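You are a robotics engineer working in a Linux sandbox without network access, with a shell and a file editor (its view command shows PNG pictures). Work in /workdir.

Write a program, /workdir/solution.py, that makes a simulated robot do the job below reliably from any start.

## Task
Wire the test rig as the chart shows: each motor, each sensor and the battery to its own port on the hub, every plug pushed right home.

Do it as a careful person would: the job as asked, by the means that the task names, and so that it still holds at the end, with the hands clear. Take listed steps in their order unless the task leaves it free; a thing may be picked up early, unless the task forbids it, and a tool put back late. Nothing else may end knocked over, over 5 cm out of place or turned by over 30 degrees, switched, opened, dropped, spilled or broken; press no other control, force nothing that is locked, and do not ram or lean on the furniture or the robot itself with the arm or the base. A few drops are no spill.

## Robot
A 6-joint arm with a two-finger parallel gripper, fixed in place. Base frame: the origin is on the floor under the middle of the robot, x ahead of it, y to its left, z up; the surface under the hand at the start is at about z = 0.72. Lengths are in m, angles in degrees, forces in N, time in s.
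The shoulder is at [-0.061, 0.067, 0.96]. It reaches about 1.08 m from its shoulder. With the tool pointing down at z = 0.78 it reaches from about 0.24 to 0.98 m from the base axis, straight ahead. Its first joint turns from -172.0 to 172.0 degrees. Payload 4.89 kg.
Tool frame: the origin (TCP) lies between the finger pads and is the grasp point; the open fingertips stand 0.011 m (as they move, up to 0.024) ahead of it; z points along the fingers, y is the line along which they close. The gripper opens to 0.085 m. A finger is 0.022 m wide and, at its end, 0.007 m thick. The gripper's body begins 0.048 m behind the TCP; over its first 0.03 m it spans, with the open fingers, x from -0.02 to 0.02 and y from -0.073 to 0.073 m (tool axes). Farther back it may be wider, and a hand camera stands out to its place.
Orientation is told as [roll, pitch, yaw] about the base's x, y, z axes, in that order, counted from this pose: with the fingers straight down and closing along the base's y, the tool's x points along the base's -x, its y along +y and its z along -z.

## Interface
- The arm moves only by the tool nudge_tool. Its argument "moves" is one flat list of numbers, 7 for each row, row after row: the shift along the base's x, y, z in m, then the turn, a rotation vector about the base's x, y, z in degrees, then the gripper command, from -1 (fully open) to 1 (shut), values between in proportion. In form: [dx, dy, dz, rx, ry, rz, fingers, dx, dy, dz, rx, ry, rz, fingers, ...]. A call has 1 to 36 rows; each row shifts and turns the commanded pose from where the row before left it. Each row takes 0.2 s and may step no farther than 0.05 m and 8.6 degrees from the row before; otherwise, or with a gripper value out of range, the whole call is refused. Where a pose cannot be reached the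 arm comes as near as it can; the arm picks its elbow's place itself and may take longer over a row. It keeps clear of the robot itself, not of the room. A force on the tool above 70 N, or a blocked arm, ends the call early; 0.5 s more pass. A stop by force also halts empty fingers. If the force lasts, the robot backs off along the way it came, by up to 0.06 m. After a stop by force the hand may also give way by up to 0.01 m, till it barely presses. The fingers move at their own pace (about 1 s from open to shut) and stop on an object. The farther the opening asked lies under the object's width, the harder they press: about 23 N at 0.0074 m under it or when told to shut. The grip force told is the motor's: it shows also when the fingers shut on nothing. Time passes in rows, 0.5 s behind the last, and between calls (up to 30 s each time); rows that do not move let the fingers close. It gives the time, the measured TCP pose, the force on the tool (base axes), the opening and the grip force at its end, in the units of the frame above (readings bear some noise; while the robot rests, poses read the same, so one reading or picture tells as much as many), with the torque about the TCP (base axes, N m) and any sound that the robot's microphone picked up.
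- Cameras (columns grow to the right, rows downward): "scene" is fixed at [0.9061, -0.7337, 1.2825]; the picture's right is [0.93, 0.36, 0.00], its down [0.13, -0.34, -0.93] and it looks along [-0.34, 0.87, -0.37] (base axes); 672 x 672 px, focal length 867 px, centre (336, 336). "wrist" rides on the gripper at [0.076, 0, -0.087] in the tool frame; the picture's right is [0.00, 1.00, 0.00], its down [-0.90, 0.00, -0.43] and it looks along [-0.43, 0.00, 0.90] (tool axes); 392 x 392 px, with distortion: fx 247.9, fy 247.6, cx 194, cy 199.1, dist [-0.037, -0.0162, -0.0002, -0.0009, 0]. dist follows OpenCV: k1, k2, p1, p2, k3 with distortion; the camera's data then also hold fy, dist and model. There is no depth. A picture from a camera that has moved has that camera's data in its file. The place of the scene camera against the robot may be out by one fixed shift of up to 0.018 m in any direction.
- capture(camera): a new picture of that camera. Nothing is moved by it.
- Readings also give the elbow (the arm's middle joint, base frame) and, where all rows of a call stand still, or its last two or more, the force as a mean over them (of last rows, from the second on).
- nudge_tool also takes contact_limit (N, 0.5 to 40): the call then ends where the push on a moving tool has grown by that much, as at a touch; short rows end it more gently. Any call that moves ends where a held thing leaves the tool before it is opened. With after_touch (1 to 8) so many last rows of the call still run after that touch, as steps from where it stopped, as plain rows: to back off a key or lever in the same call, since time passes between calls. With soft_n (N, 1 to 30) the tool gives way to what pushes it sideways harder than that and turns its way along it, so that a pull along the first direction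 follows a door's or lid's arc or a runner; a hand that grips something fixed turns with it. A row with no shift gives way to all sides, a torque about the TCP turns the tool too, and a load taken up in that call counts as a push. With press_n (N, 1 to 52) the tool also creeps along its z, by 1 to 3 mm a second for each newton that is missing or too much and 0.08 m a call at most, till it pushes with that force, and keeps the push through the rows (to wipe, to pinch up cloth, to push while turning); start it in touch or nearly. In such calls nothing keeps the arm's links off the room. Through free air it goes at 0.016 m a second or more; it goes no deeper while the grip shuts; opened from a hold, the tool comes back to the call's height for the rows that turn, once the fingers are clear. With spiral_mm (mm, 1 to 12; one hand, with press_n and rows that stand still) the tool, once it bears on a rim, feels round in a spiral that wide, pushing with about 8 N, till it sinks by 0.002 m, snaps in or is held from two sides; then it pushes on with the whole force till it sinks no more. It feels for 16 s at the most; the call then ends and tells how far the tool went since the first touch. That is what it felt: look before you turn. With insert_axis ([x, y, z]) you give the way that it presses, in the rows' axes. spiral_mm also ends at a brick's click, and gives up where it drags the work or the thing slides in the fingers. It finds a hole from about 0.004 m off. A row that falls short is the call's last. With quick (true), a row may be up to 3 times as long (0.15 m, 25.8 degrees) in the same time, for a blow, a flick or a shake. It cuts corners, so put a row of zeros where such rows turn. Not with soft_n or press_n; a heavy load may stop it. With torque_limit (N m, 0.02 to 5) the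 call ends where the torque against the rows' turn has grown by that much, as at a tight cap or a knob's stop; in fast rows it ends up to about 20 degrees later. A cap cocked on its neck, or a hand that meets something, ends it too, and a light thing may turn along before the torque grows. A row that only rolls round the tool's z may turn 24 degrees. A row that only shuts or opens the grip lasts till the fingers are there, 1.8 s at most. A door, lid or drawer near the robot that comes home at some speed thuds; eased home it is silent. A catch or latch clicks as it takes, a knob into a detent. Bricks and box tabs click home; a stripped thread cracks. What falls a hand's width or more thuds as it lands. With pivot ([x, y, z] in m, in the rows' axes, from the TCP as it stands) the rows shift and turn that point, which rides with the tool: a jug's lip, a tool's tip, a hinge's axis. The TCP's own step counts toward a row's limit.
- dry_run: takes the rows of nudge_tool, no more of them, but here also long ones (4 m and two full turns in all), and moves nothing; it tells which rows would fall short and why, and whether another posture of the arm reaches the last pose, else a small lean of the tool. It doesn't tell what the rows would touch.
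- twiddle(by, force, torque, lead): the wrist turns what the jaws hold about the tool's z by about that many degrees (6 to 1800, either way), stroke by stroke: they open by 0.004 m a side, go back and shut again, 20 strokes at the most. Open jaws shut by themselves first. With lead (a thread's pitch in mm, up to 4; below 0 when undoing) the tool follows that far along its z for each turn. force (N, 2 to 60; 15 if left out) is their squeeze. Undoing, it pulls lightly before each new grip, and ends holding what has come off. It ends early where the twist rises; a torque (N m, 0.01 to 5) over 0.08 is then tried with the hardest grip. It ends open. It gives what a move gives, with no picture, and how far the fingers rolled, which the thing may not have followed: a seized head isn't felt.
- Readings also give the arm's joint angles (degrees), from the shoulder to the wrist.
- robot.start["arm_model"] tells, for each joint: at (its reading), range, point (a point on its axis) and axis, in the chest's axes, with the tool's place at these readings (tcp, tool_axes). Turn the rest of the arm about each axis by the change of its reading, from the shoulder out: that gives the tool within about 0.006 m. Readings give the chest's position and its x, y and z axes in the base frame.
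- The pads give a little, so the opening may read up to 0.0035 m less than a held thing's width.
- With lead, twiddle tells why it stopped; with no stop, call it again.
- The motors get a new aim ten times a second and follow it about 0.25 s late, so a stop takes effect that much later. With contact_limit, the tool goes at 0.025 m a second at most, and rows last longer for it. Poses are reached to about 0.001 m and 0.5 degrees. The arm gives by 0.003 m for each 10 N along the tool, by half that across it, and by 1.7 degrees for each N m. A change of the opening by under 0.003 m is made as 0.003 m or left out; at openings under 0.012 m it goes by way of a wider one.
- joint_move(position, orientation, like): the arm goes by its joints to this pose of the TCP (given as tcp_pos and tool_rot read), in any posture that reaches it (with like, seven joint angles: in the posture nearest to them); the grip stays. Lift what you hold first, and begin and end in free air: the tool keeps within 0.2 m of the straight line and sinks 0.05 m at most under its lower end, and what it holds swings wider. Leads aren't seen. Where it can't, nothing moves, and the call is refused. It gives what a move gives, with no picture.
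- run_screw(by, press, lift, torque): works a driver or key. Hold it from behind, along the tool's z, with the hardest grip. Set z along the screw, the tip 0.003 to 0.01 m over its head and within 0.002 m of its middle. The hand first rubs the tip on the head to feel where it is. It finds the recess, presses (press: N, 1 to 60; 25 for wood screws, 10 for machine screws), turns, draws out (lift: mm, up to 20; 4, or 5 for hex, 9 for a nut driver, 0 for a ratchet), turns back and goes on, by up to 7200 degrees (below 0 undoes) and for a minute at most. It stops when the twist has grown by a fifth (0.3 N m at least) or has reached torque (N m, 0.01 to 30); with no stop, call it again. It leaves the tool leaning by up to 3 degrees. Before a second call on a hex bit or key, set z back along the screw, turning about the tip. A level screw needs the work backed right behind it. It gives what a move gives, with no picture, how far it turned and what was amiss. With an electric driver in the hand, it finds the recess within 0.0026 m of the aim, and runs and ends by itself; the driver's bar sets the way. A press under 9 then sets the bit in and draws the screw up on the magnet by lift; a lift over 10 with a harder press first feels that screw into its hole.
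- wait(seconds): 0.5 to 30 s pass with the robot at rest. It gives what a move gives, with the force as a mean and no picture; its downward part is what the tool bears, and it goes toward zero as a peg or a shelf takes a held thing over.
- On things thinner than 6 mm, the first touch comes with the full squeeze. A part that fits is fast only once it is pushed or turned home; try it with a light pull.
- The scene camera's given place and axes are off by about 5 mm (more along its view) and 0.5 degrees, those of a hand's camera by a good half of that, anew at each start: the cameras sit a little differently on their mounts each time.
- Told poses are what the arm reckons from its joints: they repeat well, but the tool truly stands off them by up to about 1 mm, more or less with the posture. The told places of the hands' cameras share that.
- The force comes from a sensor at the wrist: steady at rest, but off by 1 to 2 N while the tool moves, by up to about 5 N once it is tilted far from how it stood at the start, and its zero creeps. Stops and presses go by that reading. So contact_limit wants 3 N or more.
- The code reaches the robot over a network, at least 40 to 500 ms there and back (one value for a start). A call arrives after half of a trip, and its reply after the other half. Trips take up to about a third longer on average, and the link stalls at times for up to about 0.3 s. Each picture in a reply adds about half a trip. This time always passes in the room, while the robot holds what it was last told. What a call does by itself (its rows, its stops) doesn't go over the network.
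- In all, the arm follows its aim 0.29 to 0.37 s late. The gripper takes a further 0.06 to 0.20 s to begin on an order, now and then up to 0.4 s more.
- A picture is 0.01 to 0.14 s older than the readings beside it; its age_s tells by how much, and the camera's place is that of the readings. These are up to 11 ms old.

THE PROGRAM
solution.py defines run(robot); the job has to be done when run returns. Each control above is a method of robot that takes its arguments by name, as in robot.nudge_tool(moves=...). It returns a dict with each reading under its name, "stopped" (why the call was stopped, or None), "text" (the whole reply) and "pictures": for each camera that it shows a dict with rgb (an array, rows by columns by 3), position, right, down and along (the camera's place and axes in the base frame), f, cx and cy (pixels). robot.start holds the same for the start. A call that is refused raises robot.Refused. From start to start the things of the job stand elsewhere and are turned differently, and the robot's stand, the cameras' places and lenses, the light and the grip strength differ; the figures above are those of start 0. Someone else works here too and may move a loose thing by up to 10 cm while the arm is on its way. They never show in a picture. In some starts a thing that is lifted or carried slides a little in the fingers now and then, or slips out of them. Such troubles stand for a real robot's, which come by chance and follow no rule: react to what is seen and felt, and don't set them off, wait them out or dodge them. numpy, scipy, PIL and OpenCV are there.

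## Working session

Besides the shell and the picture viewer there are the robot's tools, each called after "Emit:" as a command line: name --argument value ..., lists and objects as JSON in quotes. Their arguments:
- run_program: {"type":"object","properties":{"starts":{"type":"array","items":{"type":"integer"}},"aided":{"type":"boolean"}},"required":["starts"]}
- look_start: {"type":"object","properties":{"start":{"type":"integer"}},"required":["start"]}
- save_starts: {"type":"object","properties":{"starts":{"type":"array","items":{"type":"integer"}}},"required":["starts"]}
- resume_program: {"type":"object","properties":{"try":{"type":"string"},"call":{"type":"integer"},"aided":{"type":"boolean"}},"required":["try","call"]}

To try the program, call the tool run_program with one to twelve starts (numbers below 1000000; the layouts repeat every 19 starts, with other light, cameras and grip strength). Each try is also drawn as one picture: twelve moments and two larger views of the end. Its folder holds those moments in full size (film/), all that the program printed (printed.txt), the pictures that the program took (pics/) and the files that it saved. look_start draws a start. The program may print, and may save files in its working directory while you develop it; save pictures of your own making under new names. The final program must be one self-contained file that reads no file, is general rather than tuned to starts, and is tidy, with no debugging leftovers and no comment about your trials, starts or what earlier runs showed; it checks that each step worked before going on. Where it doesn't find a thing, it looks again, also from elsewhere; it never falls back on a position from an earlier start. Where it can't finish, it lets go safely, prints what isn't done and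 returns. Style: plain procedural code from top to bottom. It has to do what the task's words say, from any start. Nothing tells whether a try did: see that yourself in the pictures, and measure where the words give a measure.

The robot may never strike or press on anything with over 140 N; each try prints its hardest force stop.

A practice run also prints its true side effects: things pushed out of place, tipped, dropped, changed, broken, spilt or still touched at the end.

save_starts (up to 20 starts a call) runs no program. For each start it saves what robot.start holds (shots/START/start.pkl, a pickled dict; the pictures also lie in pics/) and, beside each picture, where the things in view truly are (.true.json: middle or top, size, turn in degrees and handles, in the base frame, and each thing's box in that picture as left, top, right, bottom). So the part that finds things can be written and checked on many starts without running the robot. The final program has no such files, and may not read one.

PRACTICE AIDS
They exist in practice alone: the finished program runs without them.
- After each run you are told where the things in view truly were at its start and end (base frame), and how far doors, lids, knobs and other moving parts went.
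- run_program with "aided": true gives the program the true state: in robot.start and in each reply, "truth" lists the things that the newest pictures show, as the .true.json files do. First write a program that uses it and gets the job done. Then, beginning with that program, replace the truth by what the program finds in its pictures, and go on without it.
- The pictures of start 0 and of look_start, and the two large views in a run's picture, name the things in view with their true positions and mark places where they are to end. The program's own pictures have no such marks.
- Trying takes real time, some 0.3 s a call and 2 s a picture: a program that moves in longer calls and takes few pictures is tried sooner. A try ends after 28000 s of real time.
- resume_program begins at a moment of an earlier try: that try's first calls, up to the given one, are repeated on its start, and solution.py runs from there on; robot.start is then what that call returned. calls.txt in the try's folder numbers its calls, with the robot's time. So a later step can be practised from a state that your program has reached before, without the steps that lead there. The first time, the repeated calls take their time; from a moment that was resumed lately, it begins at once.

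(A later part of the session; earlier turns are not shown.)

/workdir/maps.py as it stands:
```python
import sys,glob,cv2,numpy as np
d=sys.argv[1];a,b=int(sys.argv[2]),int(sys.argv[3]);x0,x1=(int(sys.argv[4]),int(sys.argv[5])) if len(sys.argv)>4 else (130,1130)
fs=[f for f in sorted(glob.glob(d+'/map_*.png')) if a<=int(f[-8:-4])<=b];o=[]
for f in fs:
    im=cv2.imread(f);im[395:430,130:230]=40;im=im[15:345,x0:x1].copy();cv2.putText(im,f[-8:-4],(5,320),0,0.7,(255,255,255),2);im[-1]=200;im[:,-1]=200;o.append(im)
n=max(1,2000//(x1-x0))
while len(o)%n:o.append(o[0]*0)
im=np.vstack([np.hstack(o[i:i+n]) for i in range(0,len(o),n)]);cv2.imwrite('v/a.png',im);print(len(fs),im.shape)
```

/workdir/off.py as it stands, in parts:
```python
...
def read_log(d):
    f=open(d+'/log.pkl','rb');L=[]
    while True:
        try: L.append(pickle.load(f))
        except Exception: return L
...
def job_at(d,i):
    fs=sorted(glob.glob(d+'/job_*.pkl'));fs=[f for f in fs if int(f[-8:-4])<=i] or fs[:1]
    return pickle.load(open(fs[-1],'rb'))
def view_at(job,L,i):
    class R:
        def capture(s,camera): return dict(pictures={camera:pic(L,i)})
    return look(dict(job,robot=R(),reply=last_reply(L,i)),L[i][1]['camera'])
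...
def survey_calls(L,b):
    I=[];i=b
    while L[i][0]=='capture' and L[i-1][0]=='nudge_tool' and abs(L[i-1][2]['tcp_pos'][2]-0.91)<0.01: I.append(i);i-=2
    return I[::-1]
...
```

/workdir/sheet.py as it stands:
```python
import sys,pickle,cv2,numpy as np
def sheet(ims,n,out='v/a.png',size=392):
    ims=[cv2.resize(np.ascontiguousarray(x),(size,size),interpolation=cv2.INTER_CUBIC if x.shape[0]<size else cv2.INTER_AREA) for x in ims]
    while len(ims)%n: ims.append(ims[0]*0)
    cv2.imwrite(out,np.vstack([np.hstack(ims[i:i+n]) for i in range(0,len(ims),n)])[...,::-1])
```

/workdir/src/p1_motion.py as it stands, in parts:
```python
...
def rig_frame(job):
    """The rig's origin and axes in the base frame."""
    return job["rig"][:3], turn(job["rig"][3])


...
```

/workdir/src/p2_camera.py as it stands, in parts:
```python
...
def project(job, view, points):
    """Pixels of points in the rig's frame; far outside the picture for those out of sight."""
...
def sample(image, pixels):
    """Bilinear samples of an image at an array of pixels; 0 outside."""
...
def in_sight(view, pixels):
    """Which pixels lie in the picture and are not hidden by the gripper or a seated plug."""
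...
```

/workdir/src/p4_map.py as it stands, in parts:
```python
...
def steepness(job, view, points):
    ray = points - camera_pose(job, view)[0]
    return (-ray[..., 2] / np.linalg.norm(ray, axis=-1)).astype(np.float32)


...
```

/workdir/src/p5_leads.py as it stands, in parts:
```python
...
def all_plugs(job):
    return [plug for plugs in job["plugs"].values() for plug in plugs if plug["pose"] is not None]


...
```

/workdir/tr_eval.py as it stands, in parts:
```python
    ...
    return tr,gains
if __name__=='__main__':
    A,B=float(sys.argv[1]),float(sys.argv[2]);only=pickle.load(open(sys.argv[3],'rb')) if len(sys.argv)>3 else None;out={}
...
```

View /workdir/v/a.png

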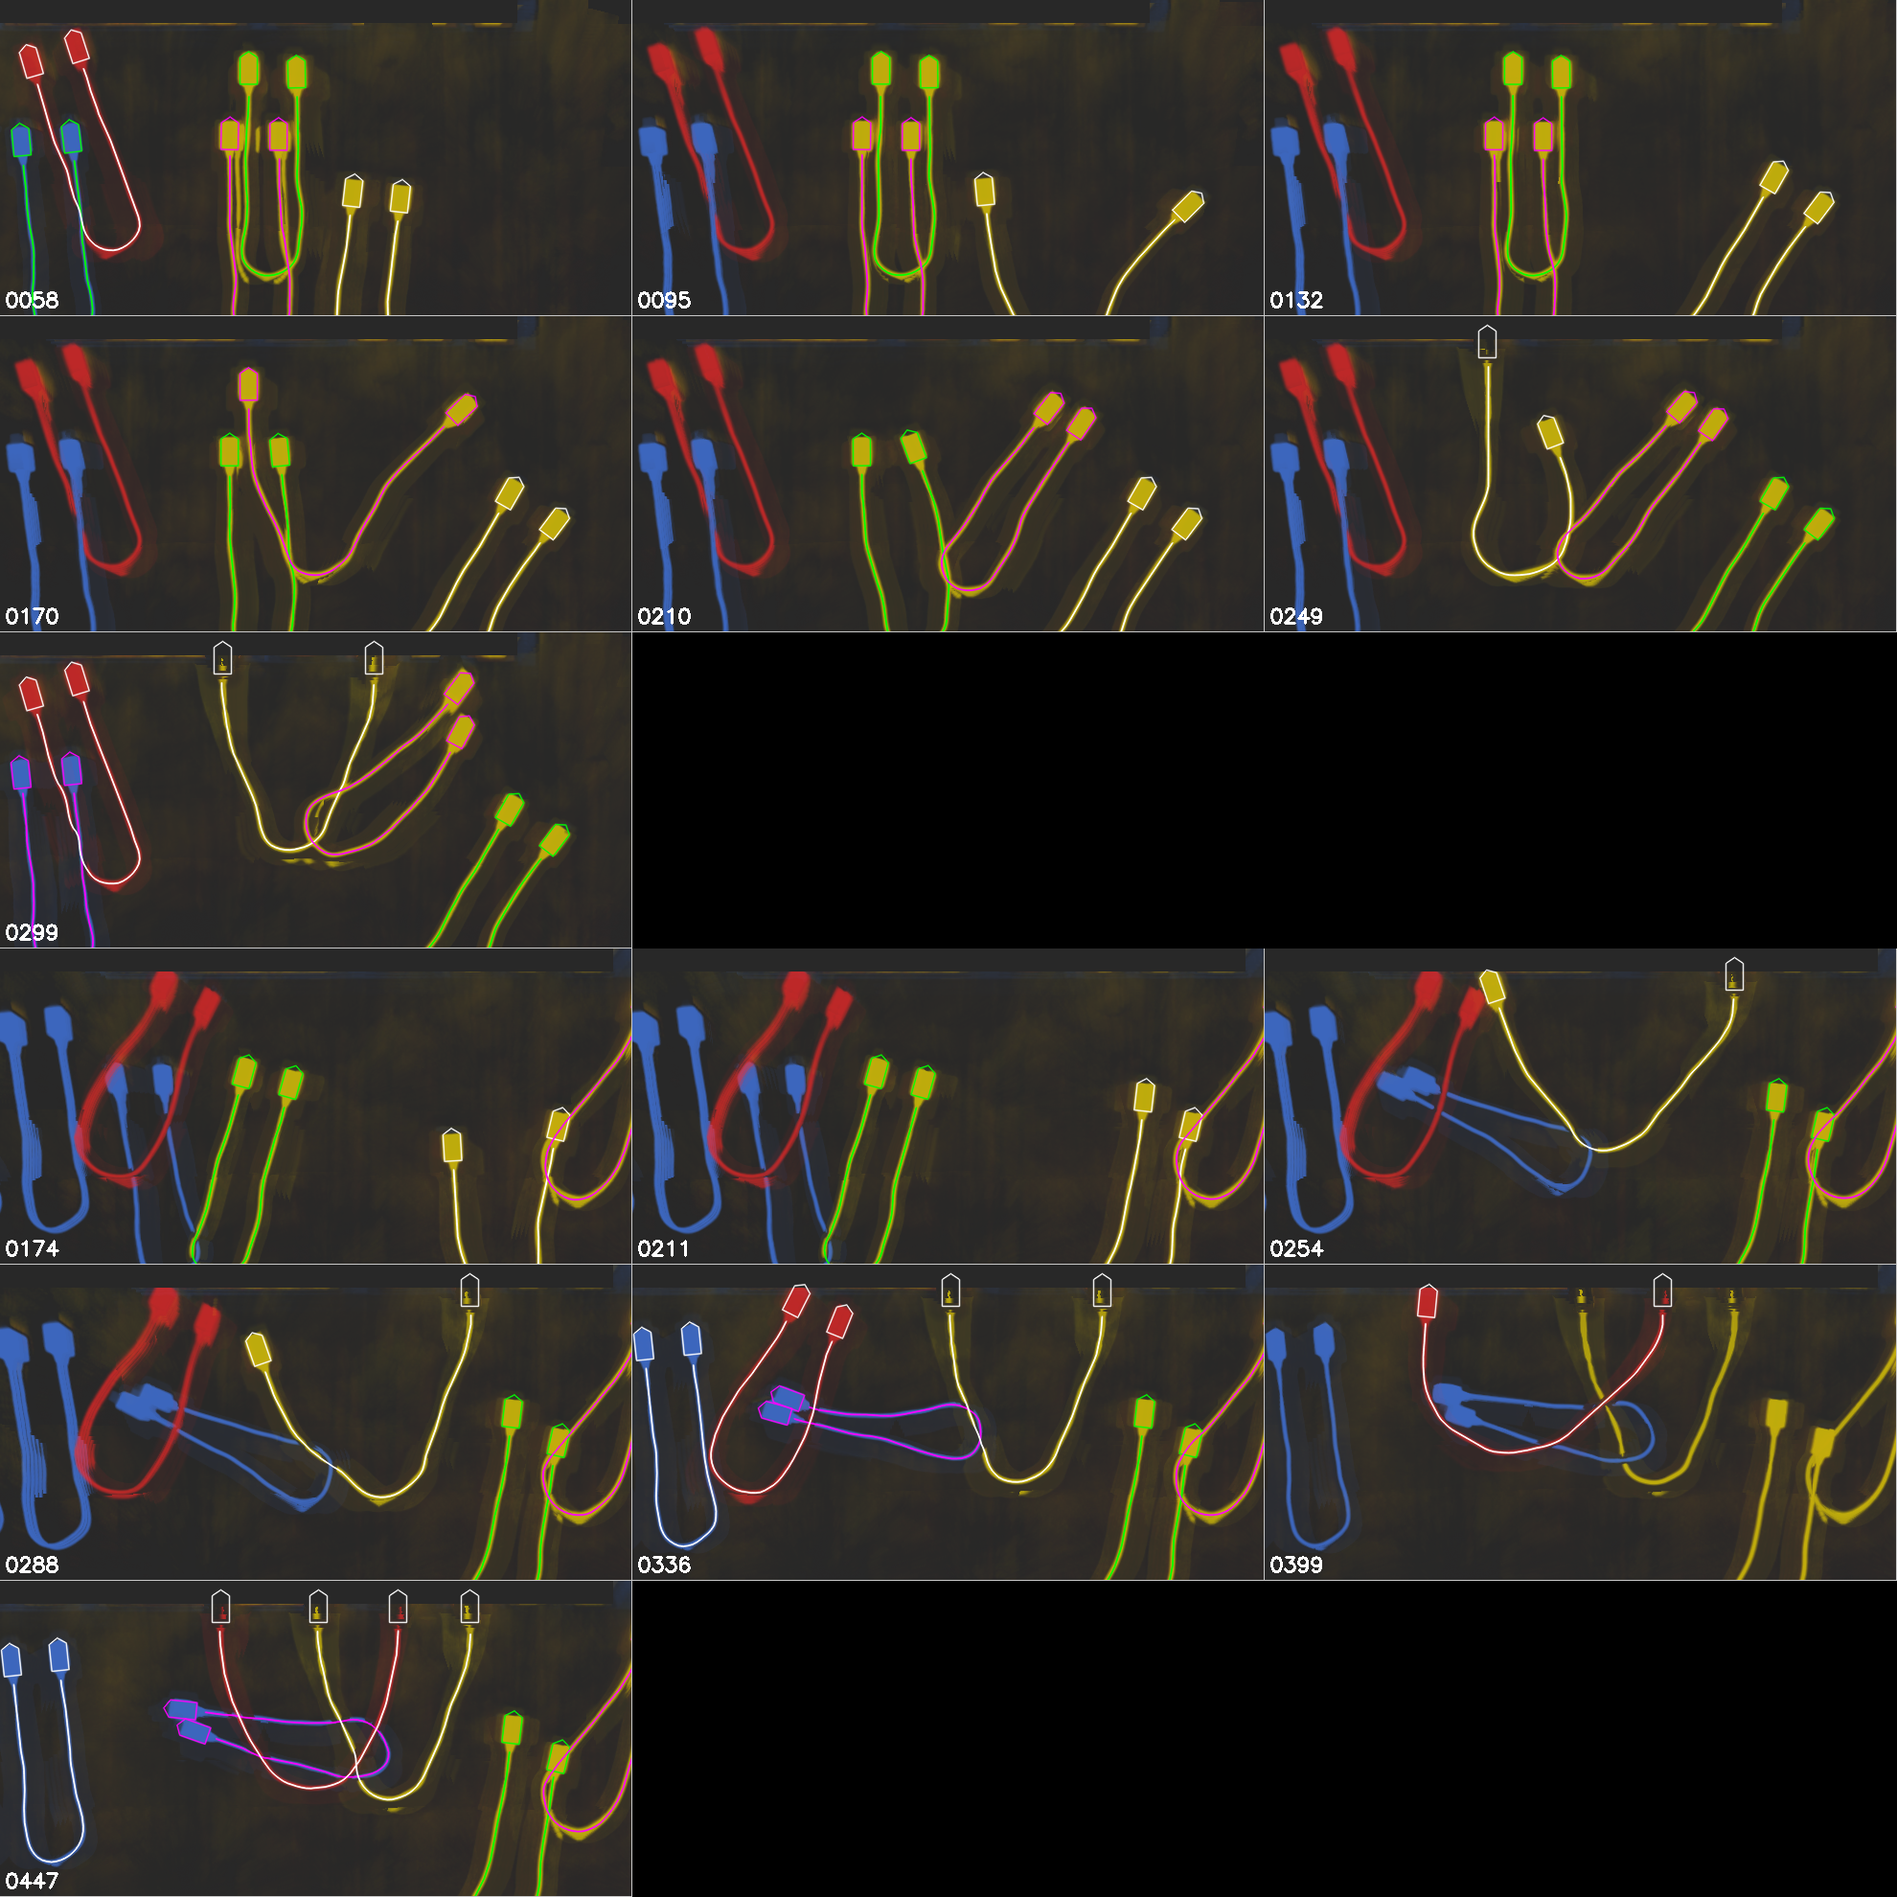

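```bash
cd /workdir; cat > u3.py <<'E'
exec(open('off.py').read())
import re
allv=[]
for d in sorted(glob.glob('runs/01[24]_start*')):
    L=read_log(d);job=job_at(d,len(L));ax=rig_frame(job)[1];big=[]
    for l in open(d+'/notes.txt'):
        m=re.match(r'\[(\d+)\] +opening (\S+)',l)
        if not m or float(m[2])<17: continue
        i=int(m[1]);j=i+1;F=[]
        while L[j][0]=='nudge_tool' and L[j][2]['gripper_width']<0.02 and L[j][2]['gripper_width']>0.01:
            if L[j][2]['tcp_pos'][2]>0.775: F.append(np.array(L[j][2]['contact_force'])@ax)
            j+=1
        if len(F)>1:
            v=max(np.linalg.norm(f-F[0]) for f in F[1:]);allv.append(v)
            if v>1.0: big.append((i,round(float(v),1)))
    print(d[5:],big)
print(np.percentile(allv,[10,50,75,90,95,99]))
d='runs/014_start25';L=read_log(d);job=job_at(d,len(L));o,ax=rig_frame(job)
for i in range(586,600):
    r=L[i][2]
    if 'tcp_pos' in r: print(i,((np.array(r['tcp_pos'])-o)@ax*1e3).round(),(np.array(r['contact_force'])@ax).round(2),r['stopped'])
print(L[590][2]['text'])
E
python3 u3.py
```

```text
012_start0 [(353, 1.0), (418, 1.1), (641, 1.1), (1166, 2.5), (1331, 1.4), (1614, 2.5), (1675, 1.3)]
012_start1 [(108, 2.1), (146, 1.1), (183, 1.3), (220, 2.1), (309, 1.6), (438, 1.0), (485, 2.1), (610, 1.2), (678, 1.2), (716, 1.8), (755, 1.2), (879, 1.1), (922, 1.1)]
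012_start11 [(315, 1.9), (399, 1.7), (442, 1.0), (491, 1.2), (870, 1.1)]
012_start12 [(109, 1.5), (486, 1.4), (604, 1.2), (742, 1.3), (814, 1.5), (850, 1.1)]
012_start18 [(534, 1.2)]
012_start2 [(225, 1.3), (322, 1.2), (360, 1.1), (409, 1.1), (452, 1.3), (539, 1.1), (783, 1.6), (826, 1.3), (867, 1.7)]
012_start3 [(220, 1.5), (347, 1.2), (397, 1.2), (439, 1.6), (527, 1.3), (641, 1.3), (676, 1.3), (819, 1.1)]
012_start5 [(143, 1.6), (180, 1.4), (256, 1.1), (295, 1.2), (380, 1.7), (431, 1.8), (474, 2.0), (524, 1.5), (642, 1.5), (678, 1.3), (748, 1.3), (786, 1.9), (822, 1.7), (870, 1.1), (909, 1.2)]
012_start6 [(850, 1.4)]
012_start7 [(184, 1.0), (266, 1.0), (316, 1.3), (354, 1.3), (402, 1.0), (445, 1.8), (536, 1.2), (584, 1.2), (741, 1.5), (824, 1.0)]
014_start19 [(301, 1.0), (349, 1.0), (412, 1.3), (460, 1.6), (539, 1.2), (623, 1.3), (666, 1.6), (939, 1.1), (976, 5.9), (1042, 1.2), (1243, 1.3)]
014_start23 [(341, 1.2), (737, 1.5), (891, 1.1), (1038, 1.2), (1074, 1.4)]
014_start25 [(146, 1.1), (223, 1.0), (263, 1.2), (315, 1.7), (355, 1.5), (587, 1.5), (795, 1.2), (901, 2.6), (1331, 1.5), (1373, 2.0), (1463, 1.0), (1577, 1.1), (1621, 1.2), (1668, 1.6), (1796, 1.4)]
014_start27 [(515, 1.4), (606, 1.2), (725, 1.0)]
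014_start28 [(148, 1.1), (187, 1.1), (324, 1.0), (551, 1.1), (600, 1.1), (860, 1.1)]
014_start29 [(188, 1.1), (225, 1.3), (315, 1.2), (495, 1.5), (782, 1.1), (823, 1.0), (900, 1.3), (999, 1.3), (1074, 1.3), (1116, 1.2)]
014_start32 [(148, 1.3), (262, 1.9), (311, 2.3), (349, 1.2), (398, 2.0), (534, 1.2), (648, 1.9), (913, 1.2), (1123, 1.0), (1160, 1.1), (1196, 1.5)]
014_start33 [(152, 1.1), (268, 1.3), (317, 1.9), (352, 1.1), (400, 1.5), (441, 1.2), (490, 1.1), (533, 1.1), (614, 1.1), (690, 1.1), (727, 1.2), (768, 1.7), (804, 1.1), (879, 1.5), (918, 1.6)]
014_start35 [(74, 1.0), (187, 1.2), (224, 1.0), (311, 1.6), (348, 1.8), (400, 1.2), (493, 1.7), (651, 1.4), (765, 1.6), (804, 1.0), (846, 1.0), (880, 1.2), (958, 1.2)]
014_start36 [(928, 1.5)]
[0.5099 0.8832 1.1576 1.5    1.6613 2.2194]
586 [-165. -328.   30.] [-0.64  0.21  0.2 ] None
587 [-165. -328.   30.] [-0.57  0.    0.8 ] None
588 [-165. -328.   75.] [-1.13 -0.85 -0.7 ] None
589 [-109. -155.   75.] [-0.5  -0.64 -0.5 ] None
590 [-69. -30.  75.] [-0.64 -2.19 -1.2 ] None
591 [-44. -34.  59.] [-0.85 -0.71 -1.3 ] None
593 [-29. -35.  55.] [-0.85  0.   -0.4 ] None
594 [-29. -34.  54.] [-0.85 -0.42 -0.3 ] None
595 [-16. -34.  55.] [-3.54 -0.85  1.6 ] stopped in row 12: the force on the tool changed by as much as was asked; the commanded pose now lies on the row's line, as far along as the tool got
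596 [-16. -34.  55.] [-2.62 -0.49  1.7 ] stopped in row 7: the force on the tool changed by as much as was asked; the commanded pose now lies on the row's line, as far along as the tool got
597 [-15. -34.  54.] [-1.06 -0.49 -0.3 ] None
598 [-16. -33. 110.] [-0.42 -0.14 -0.9 ] None
599 [-15. -34. 110.] [-0.35 -0.21 -0.5 ] None
t: 874.7
tcp_pos: [0.6748, 0.4483, 0.7959]
tool_rot: [-0.2, -0.5, 44.8]
contact_force: [1.1, -2.0, -1.2]
moment: [0.08, -0.11, 0.01]
gripper_width: 0.0179
grasp_force: 40.4
joint angles: [26.0, 47.8, 0.0, 74.3, 122.7, 90.1, -18.8]
elbow: [0.34, 0.144, 1.2458]
joints allow a turn about the tool's z of: [190.0, -150.0]
chest position: [-0.0001, 0.0, 0.96]
chest axes: [[1.0, 0.0, 0.0], [0.0, 1.0, 0.0], [0.0, 0.0, 1.0]]
heard: pop
```

```bash
cd /workdir; cat pics.py; for s in 27 35 29 23 32 28 33 36; do echo == $s; python3 brief.py runs/014_start$s | grep -v -E '^[0-9]+ [0-9]+ s[0-9]+[ BRYm0-9]* \| \S+ \(\S+ \S+ \S+\) c[0-9]+( a\S+ h\S+)?( L\S+)? w(17\..|18\.[0-3])( shed)? (OK|put \[)' | grep -E '^[0-9]' | cut -c1-170; done
```

```text
exec(open('off.py').read())
# usage: pics.py n half run:call[:cx:cy] ...
n=int(sys.argv[1]);h=int(sys.argv[2]);ims=[];Ls={}
for a in sys.argv[3:]:
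    p=a.split(':');d=glob.glob('runs/'+p[0])[0] if '_' in p[0] else d
    if '_' in p[0]: p=p[1:]
    if d not in Ls: Ls[d]=read_log(d)
    i=int(p[0])
    while Ls[d][i][0]!='capture': i+=1
    cx,cy=(int(p[1]),int(p[2])) if len(p)>2 else (196,196)
    cx,cy=np.clip([cx,cy],h,392-h)
    im=cv2.resize(pic(Ls[d],i)['rgb'][cy-h:cy+h,cx-h:cx+h][::-1,::-1],(392,392),interpolation=cv2.INTER_CUBIC)
    cv2.putText(im,d[-2:]+':'+str(i),(5,25),0,0.7,(255,255,255),2);ims.append(im)
sheet(ims,n)
== 27
358 12 s3 B m51 R Y m66
668 8 s8 B m38 | ARM (-206 178 8 63 5 -1) c14 a18 h-2 w18.2 back 0.0182 None put [-160. 138. 38.]
752 8 s9 B m63 | M1 (-119 -6 44) c32 a-28 h-8 pinch 18/15 3.3 [-63. 96.]
995 6 s14 B m120 P P P P P P P P P P P P P P
1133 10 s14 B m120 R Y m120
== 35
712 8 s8 B m51 | ARM (-97 95 -32) c0 w17.9 o1.5 OK-1.4
831 8 s11 B m34 | B>302 (-172 202 9 -38 5 0) c9 a2 h-2 w17.9 shed put [-150. 302. 5.]
983 6 s14 B m103 P P P P P P P P P P P P P P
1118 10 s14 B m120 R Y m120
== 29
729 8 s8 B m48 | M1 (-129 173 1) c26 a-20 h-8 w18.0 shed back 0.018 None put [-160. 164. -4.]
808 8 s9 B m44 | ARM (-124 218 -3) c15 a8 h-2 w18.0 back 0.018 None put [-171. 189. 45.]
847 8 s9 B m20 | B>227 (-241 200 9 130 6 0) c0 w18.0 put [-79. 227. 60.]
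951 12 s10 B m70 R Y m120
951 12 s10 B m70 | RIGHT (-92 272 53) cinf  pinch 21/0 3.2 [-30. -52.]
1027 8 s11 B m55 | RIGHT (-118 83 40) c31 a-30 h-8 pinch 3/0 2.8 [-40. -3.]
1212 12 s14 B m100 R Y m120
1212 12 s14 B m100 P P P P P P P P P P P P P P
1354 10 s14 B m105 R Y m120
== 23
82 22 s0 B m89 R Y[0.0] m53 | Y>-449 (-134 -380 11) c0 w18.1 put [-130. -449. -10.]
142 18 s0 Y[2.6 0.0] m34 | Y>-401 (-134 -329 11) cinf  pinch 4/0 2.7 [-13. -38.]
196 18 s0 Y[0.0] m33 | Y>-401 (-156 -370 11) c0 w18.1 put [-150. -402. -2.]
233 8 s0 Y m49 | Y>-353 (-153 -232 9 -28 0 0) c0 w18.1 put [-110. -353. -44.]
271 8 s0 Y[2.8] m37 | Y>-305 (-119 -185 9 -8 1 0) c0 w18.1 put [-80. -305. -20.]
328 18 s0 Y[3.0] m38 | TOUCH (-97 -128 36) c0 w18.1 o1.2 OK
391 18 s1 Y m58 | S3 (-126 -86 9 34 2 -0) c23 a-28 h-8 w18.1 shed back 0.0181 None put [-90. -127. 33.]
430 8 s1 Y m64 | S3 (-89 -127 34) c0 w18.1 o1.2 OK
521 6 s3 R | BATTERY (-25 -38 32) cinf  pinch 3/0 2.7 [-58. -16.]
632 26 s4 B m70 R Y[2.9 2.9] | S1 (-94 -301 9 -24 1 1) c2 w18.1 OK
722 12 s6 B m67 Y[3.2] m81 | S2 (-150 -403 9 -2 -0 0) c2 w18.1 OK
1140 6 s13 B m89 | LEFT (-194 355 88) c0 w18.1 o1.2 OK
1178 6 s14 B m104 P P P P P P P P P P P P P P
1313 10 s14 B m120 R Y m120
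== 32
520 8 s7 Y m89 | RANGE (-117 -379 8 -76 6 -2) c2 L-5 w18.0 OK1.4
704 6 s8 B m47 | M1 (-129 174 14) cinf  pinch 11/0 3.3 [-37. -47.]
768 6 s8 B m49 | B>227 (-107 195 31) cinf  pinch 19/0 5.3 [-98. -21.]
835 6 s8 B m28 | B>227 (-155 163 12) cinf  pinch 3/0 2.9 [-13. -38.]
865 6 s8 B m13 | B>227 (-166 117 10 1 10 -1) c0 w18.0 put [-160. 227. 15.]
938 6 s9 B m11 | ARM (-115 203 38) c111 pinch 16/0 3.3 [-1. -40.]
968 6 s9 B m4 | ARM (-113 204 8 40 2 -5) cinf  pinch 13/0 3.3 [-89. -45.]
1042 8 s9 B m18 | ARM (-104 216 44) cinf  pinch 11/0 2.9 [-52. -29.]
1108 6 s10 B m17 | M3 (-136 261 94) c11 a-8 h-8 w18.0 o1.5 OK
1258 6 s14 B m111 P P P P P P P P P P P P P P
1393 10 s14 B m120 R Y m120
== 28
400 12 s4 B m68 R Y m71 | S1 (-79 -304 -49) c5 a-8 h-8 w17.9 o1.7 OK-2.9
441 8 s5 Y m55 | COLOUR (-94 -324 -68) c2 L-10 w17.9 o2.0 OK
536 8 s7 Y m93 | RANGE (-142 -375 -80) c2 L-15 w17.9 o2.2 OK
624 8 s8 B m55 | B>323 (-178 268 -32) c39 a-30 h-8 pinch 3/0 2.4 [0. 80.]
733 8 s8 B m56 | ARM (-107 117 -14) cinf  pinch 3/0 2.9 [-9. 39.]
1010 6 s14 B m105 P P P P P P P P P P P P P P
1154 10 s14 B m107 R Y m120
== 33
520 8 s7 Y m90 | RANGE (-130 -377 -78) c0 w18.1 o1.2 OK
940 6 s14 B m120 P P P P P P P P P P P P P P
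1070 10 s14 B m120 R Y m120
== 36
764 8 s9 B m37 | ARM (-28 172 -33) cinf  pinch 3/0 2.7 [-59. -11.]
837 8 s10 B m59 | M3 (-139 223 72) cinf  pinch 14/0 2.3 [2. -80.]
914 8 s11 B m53 | M3 (-82 256 10 75 12 -1) c20 a24 h-2 w17.9 back 0.0179 None put [-90. 266. 46.]
952 8 s11 B m59 | M3 (-85 269 9 68 5 -2) c6 w17.9 OK
1069 6 s14 B m107 P P P P P P P P P P P P P P
1203 10 s14 B m109 R Y m38
```

```bash
cd /workdir; python3 maps.py runs/014_start32 560 1150 200 690; cp v/a.png v/b.png; python3 maps.py runs/014_start29 560 1070 200 690; python3 - <<'E'
import cv2,numpy as np
a,b=cv2.imread('/workdir/v/b.png'),cv2.imread('/workdir/v/a.png')
im=np.vstack([a,b]);cv2.imwrite('/workdir/v/a.png',cv2.resize(im,None,fx=0.75,fy=0.75,interpolation=cv2.INTER_AREA))
E
```

```text
18 (1650, 1960, 3)
13 (1320, 1960, 3)
```

View /workdir/v/a.png

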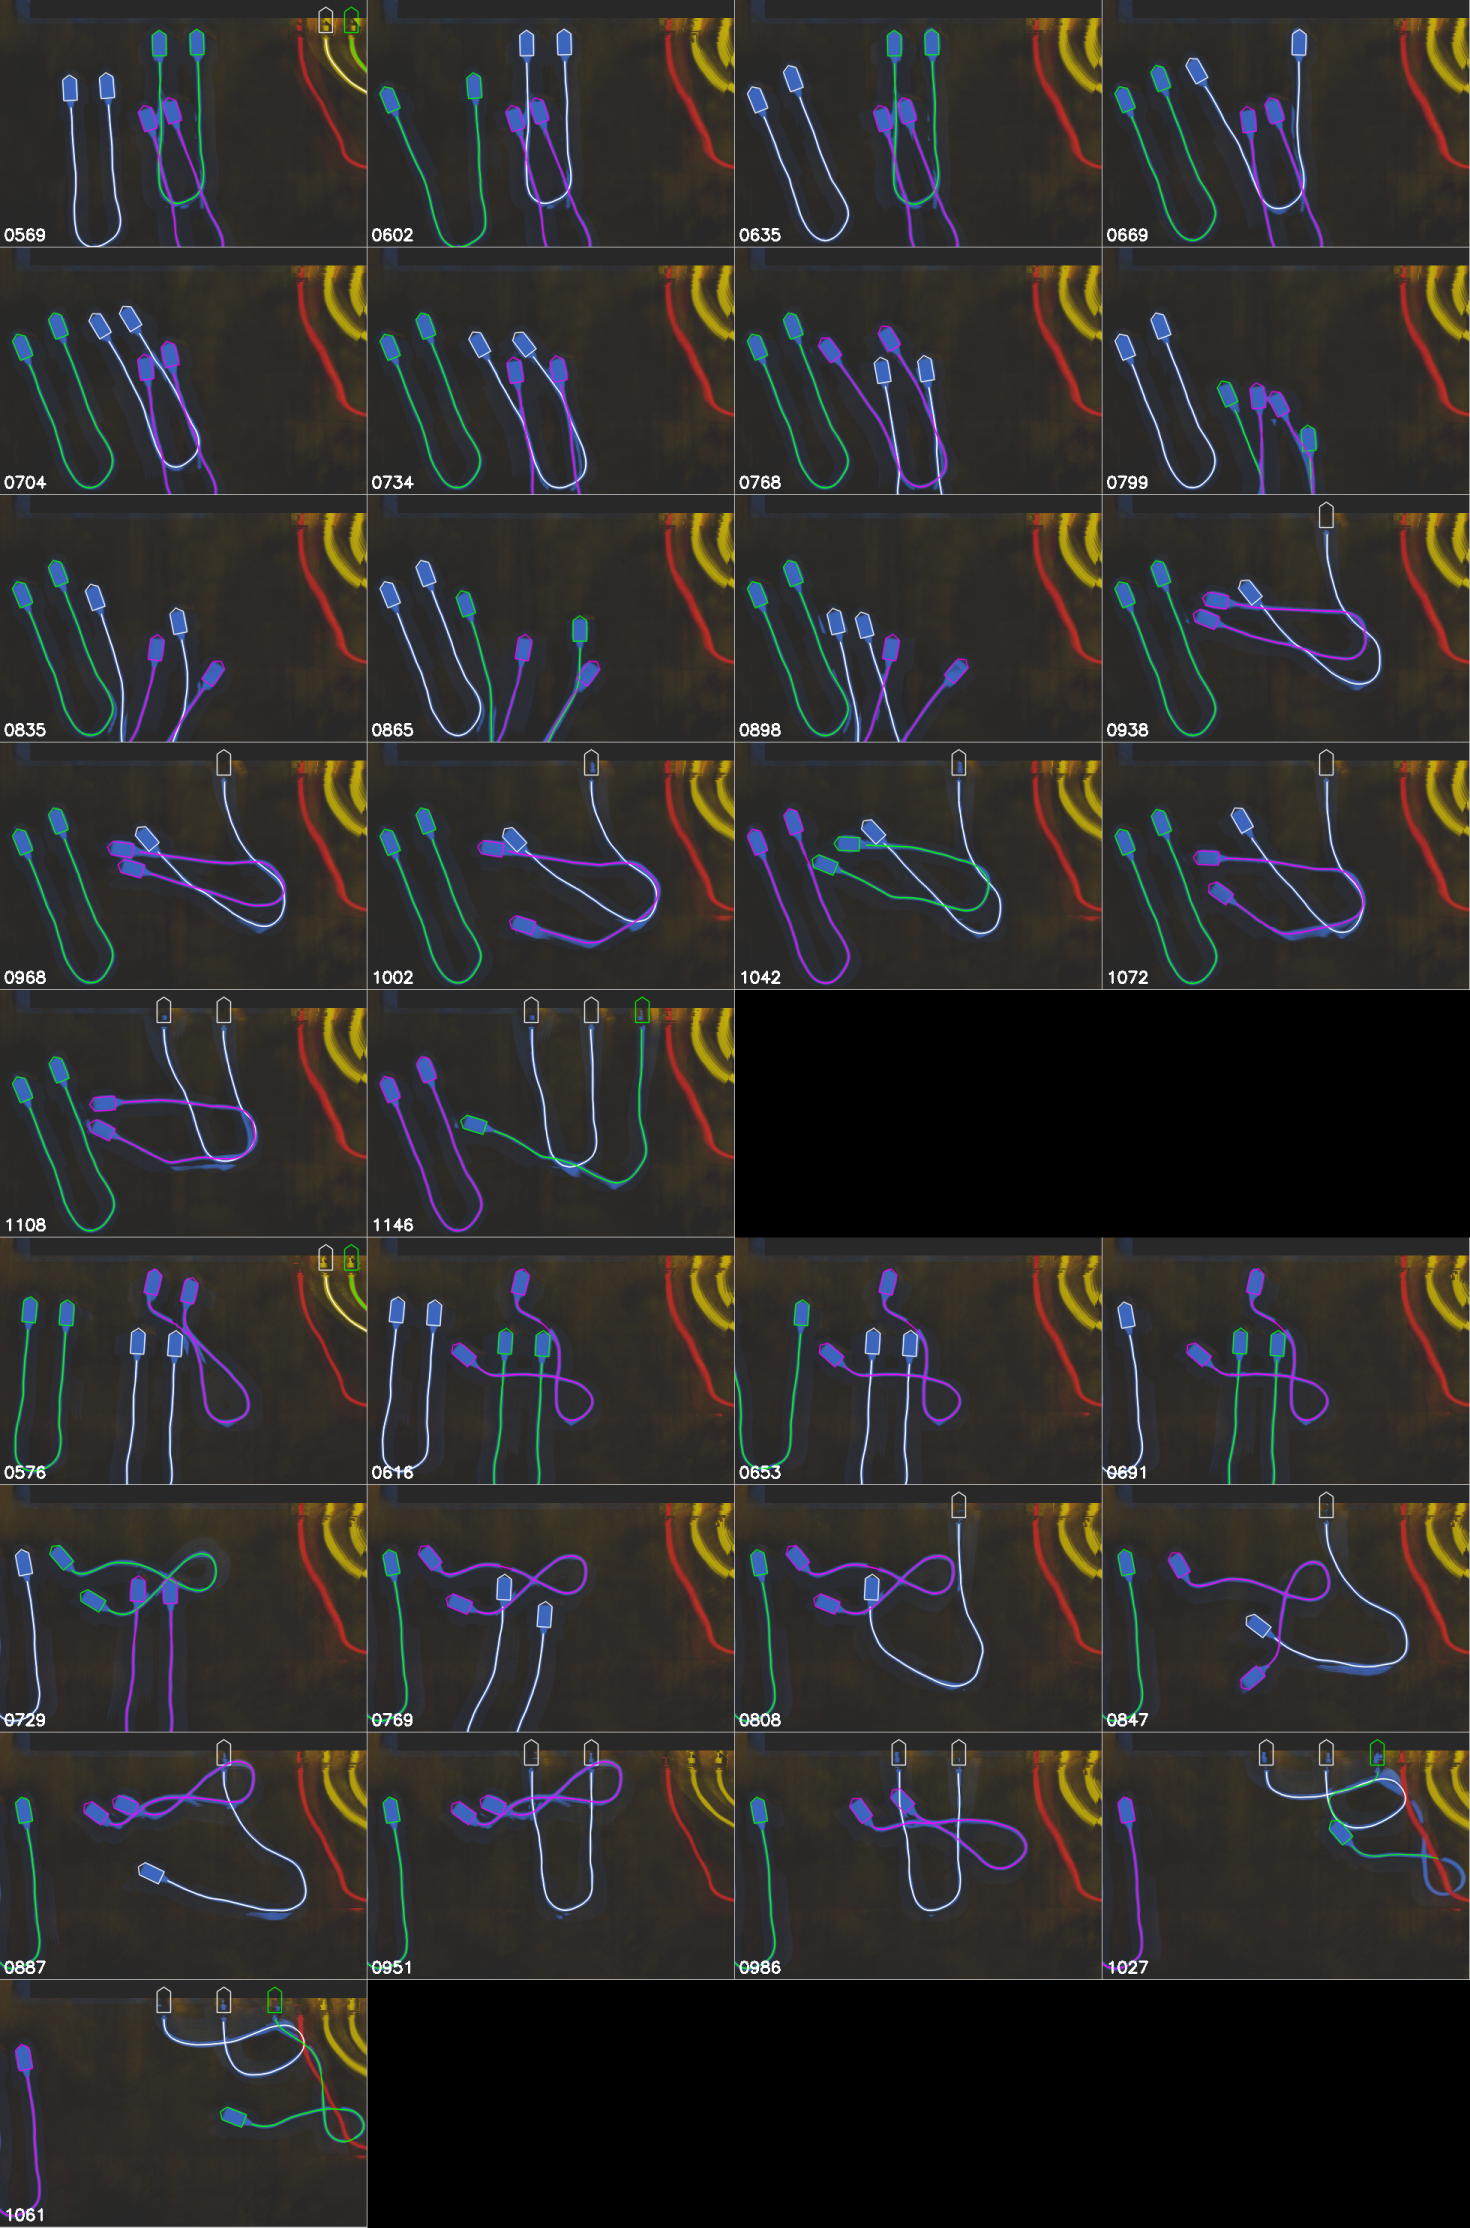

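```bash
cd /workdir; python3 maps.py runs/014_start19 770 1270 300 950; cp v/a.png v/b.png; cat > u4.py <<'E'
exec(open('off.py').read())
def heights(job,views,colour,cable):
    way=np.gradient(cable,axis=0);across=way[:,::-1]*[1,-1]/np.linalg.norm(way,axis=1)[:,None]
    zs=np.arange(0.0,0.045,0.001);offs=np.arange(-0.003,0.0031,0.0005)
    flat=cable[:,None]+offs[:,None]*across[:,None]
    P=np.concatenate([np.broadcast_to(flat[:,:,None],(*flat.shape[:2],len(zs),2)),np.broadcast_to(zs[:,None],(*flat.shape[:2],len(zs),1))],-1)
    tot,w=0,0
    for v in views:
        px=project(job,v,P);ok=in_sight(v,px).all((1,2))&(steepness(job,v,P[:,6,5])>0.55)
        val=sample(cv2.GaussianBlur(v['tint'][...,colour],(0,0),1.0),px)
        val=val/np.maximum(val.max((1,2),keepdims=True),0.3)
        tot=tot+np.log(val+0.1)*ok[:,None,None];w=w+ok
    S=(tot/np.maximum(w,1)[:,None,None]).max(1)
    return zs,S,w
if __name__=='__main__':
  rows=[]
  for a in sys.argv[1:]:
    d,s,c=a.split(':');d='runs/'+d;s=int(s);c=int(c);L=read_log(d);job=job_at(d,s)
    V=[view_at(job,L,i) for i in survey_calls(L,s)];ims=[]
    for p in job['plugs'][c]:
        if p['pose'][1]>p['mate']['pose'][1]:
            zs,S,w=heights(job,V,c,p['cable'])
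            im=np.zeros((45,92),np.float32);im[:,:len(S)]=np.exp(4*(S-S.max(1,keepdims=True))).T[::-1]
            im=cv2.cvtColor(cv2.resize((im*255).astype(np.uint8),None,fx=6,fy=4,interpolation=cv2.INTER_NEAREST),cv2.COLOR_GRAY2BGR)
            for i in range(len(S)): cv2.circle(im,(6*i+3,178-4*int(S[i].argmax())),2,(0,0,255),-1)
            for q in all_plugs(job):
                if q is not p and q is not p['mate']:
                    for i in np.flatnonzero(np.linalg.norm(p['cable'][:,None]-q['cable'],axis=2).min(1)<0.004): cv2.line(im,(6*int(i)+3,0),(6*int(i)+3,30),(0,255,0),2)
            cv2.putText(im,'%s %s'%(a[9:],(p['pose'][:2]*1e3).round()),(5,50),0,0.6,(0,255,255),1);im[-1]=im[:,-1]=120;ims.append(im)
    while len(ims)<3: ims.append(ims[0]*0)
    rows.append(np.hstack(ims))
  cv2.imwrite('v/a.png',np.vstack(rows))
E
python3 u4.py 014_start25:132:2 014_start25:210:2 014_start25:299:2 014_start25:494:2 014_start25:574:2 014_start19:447:0 014_start19:806:0
```

```text
13 (1650, 1950, 3)
```

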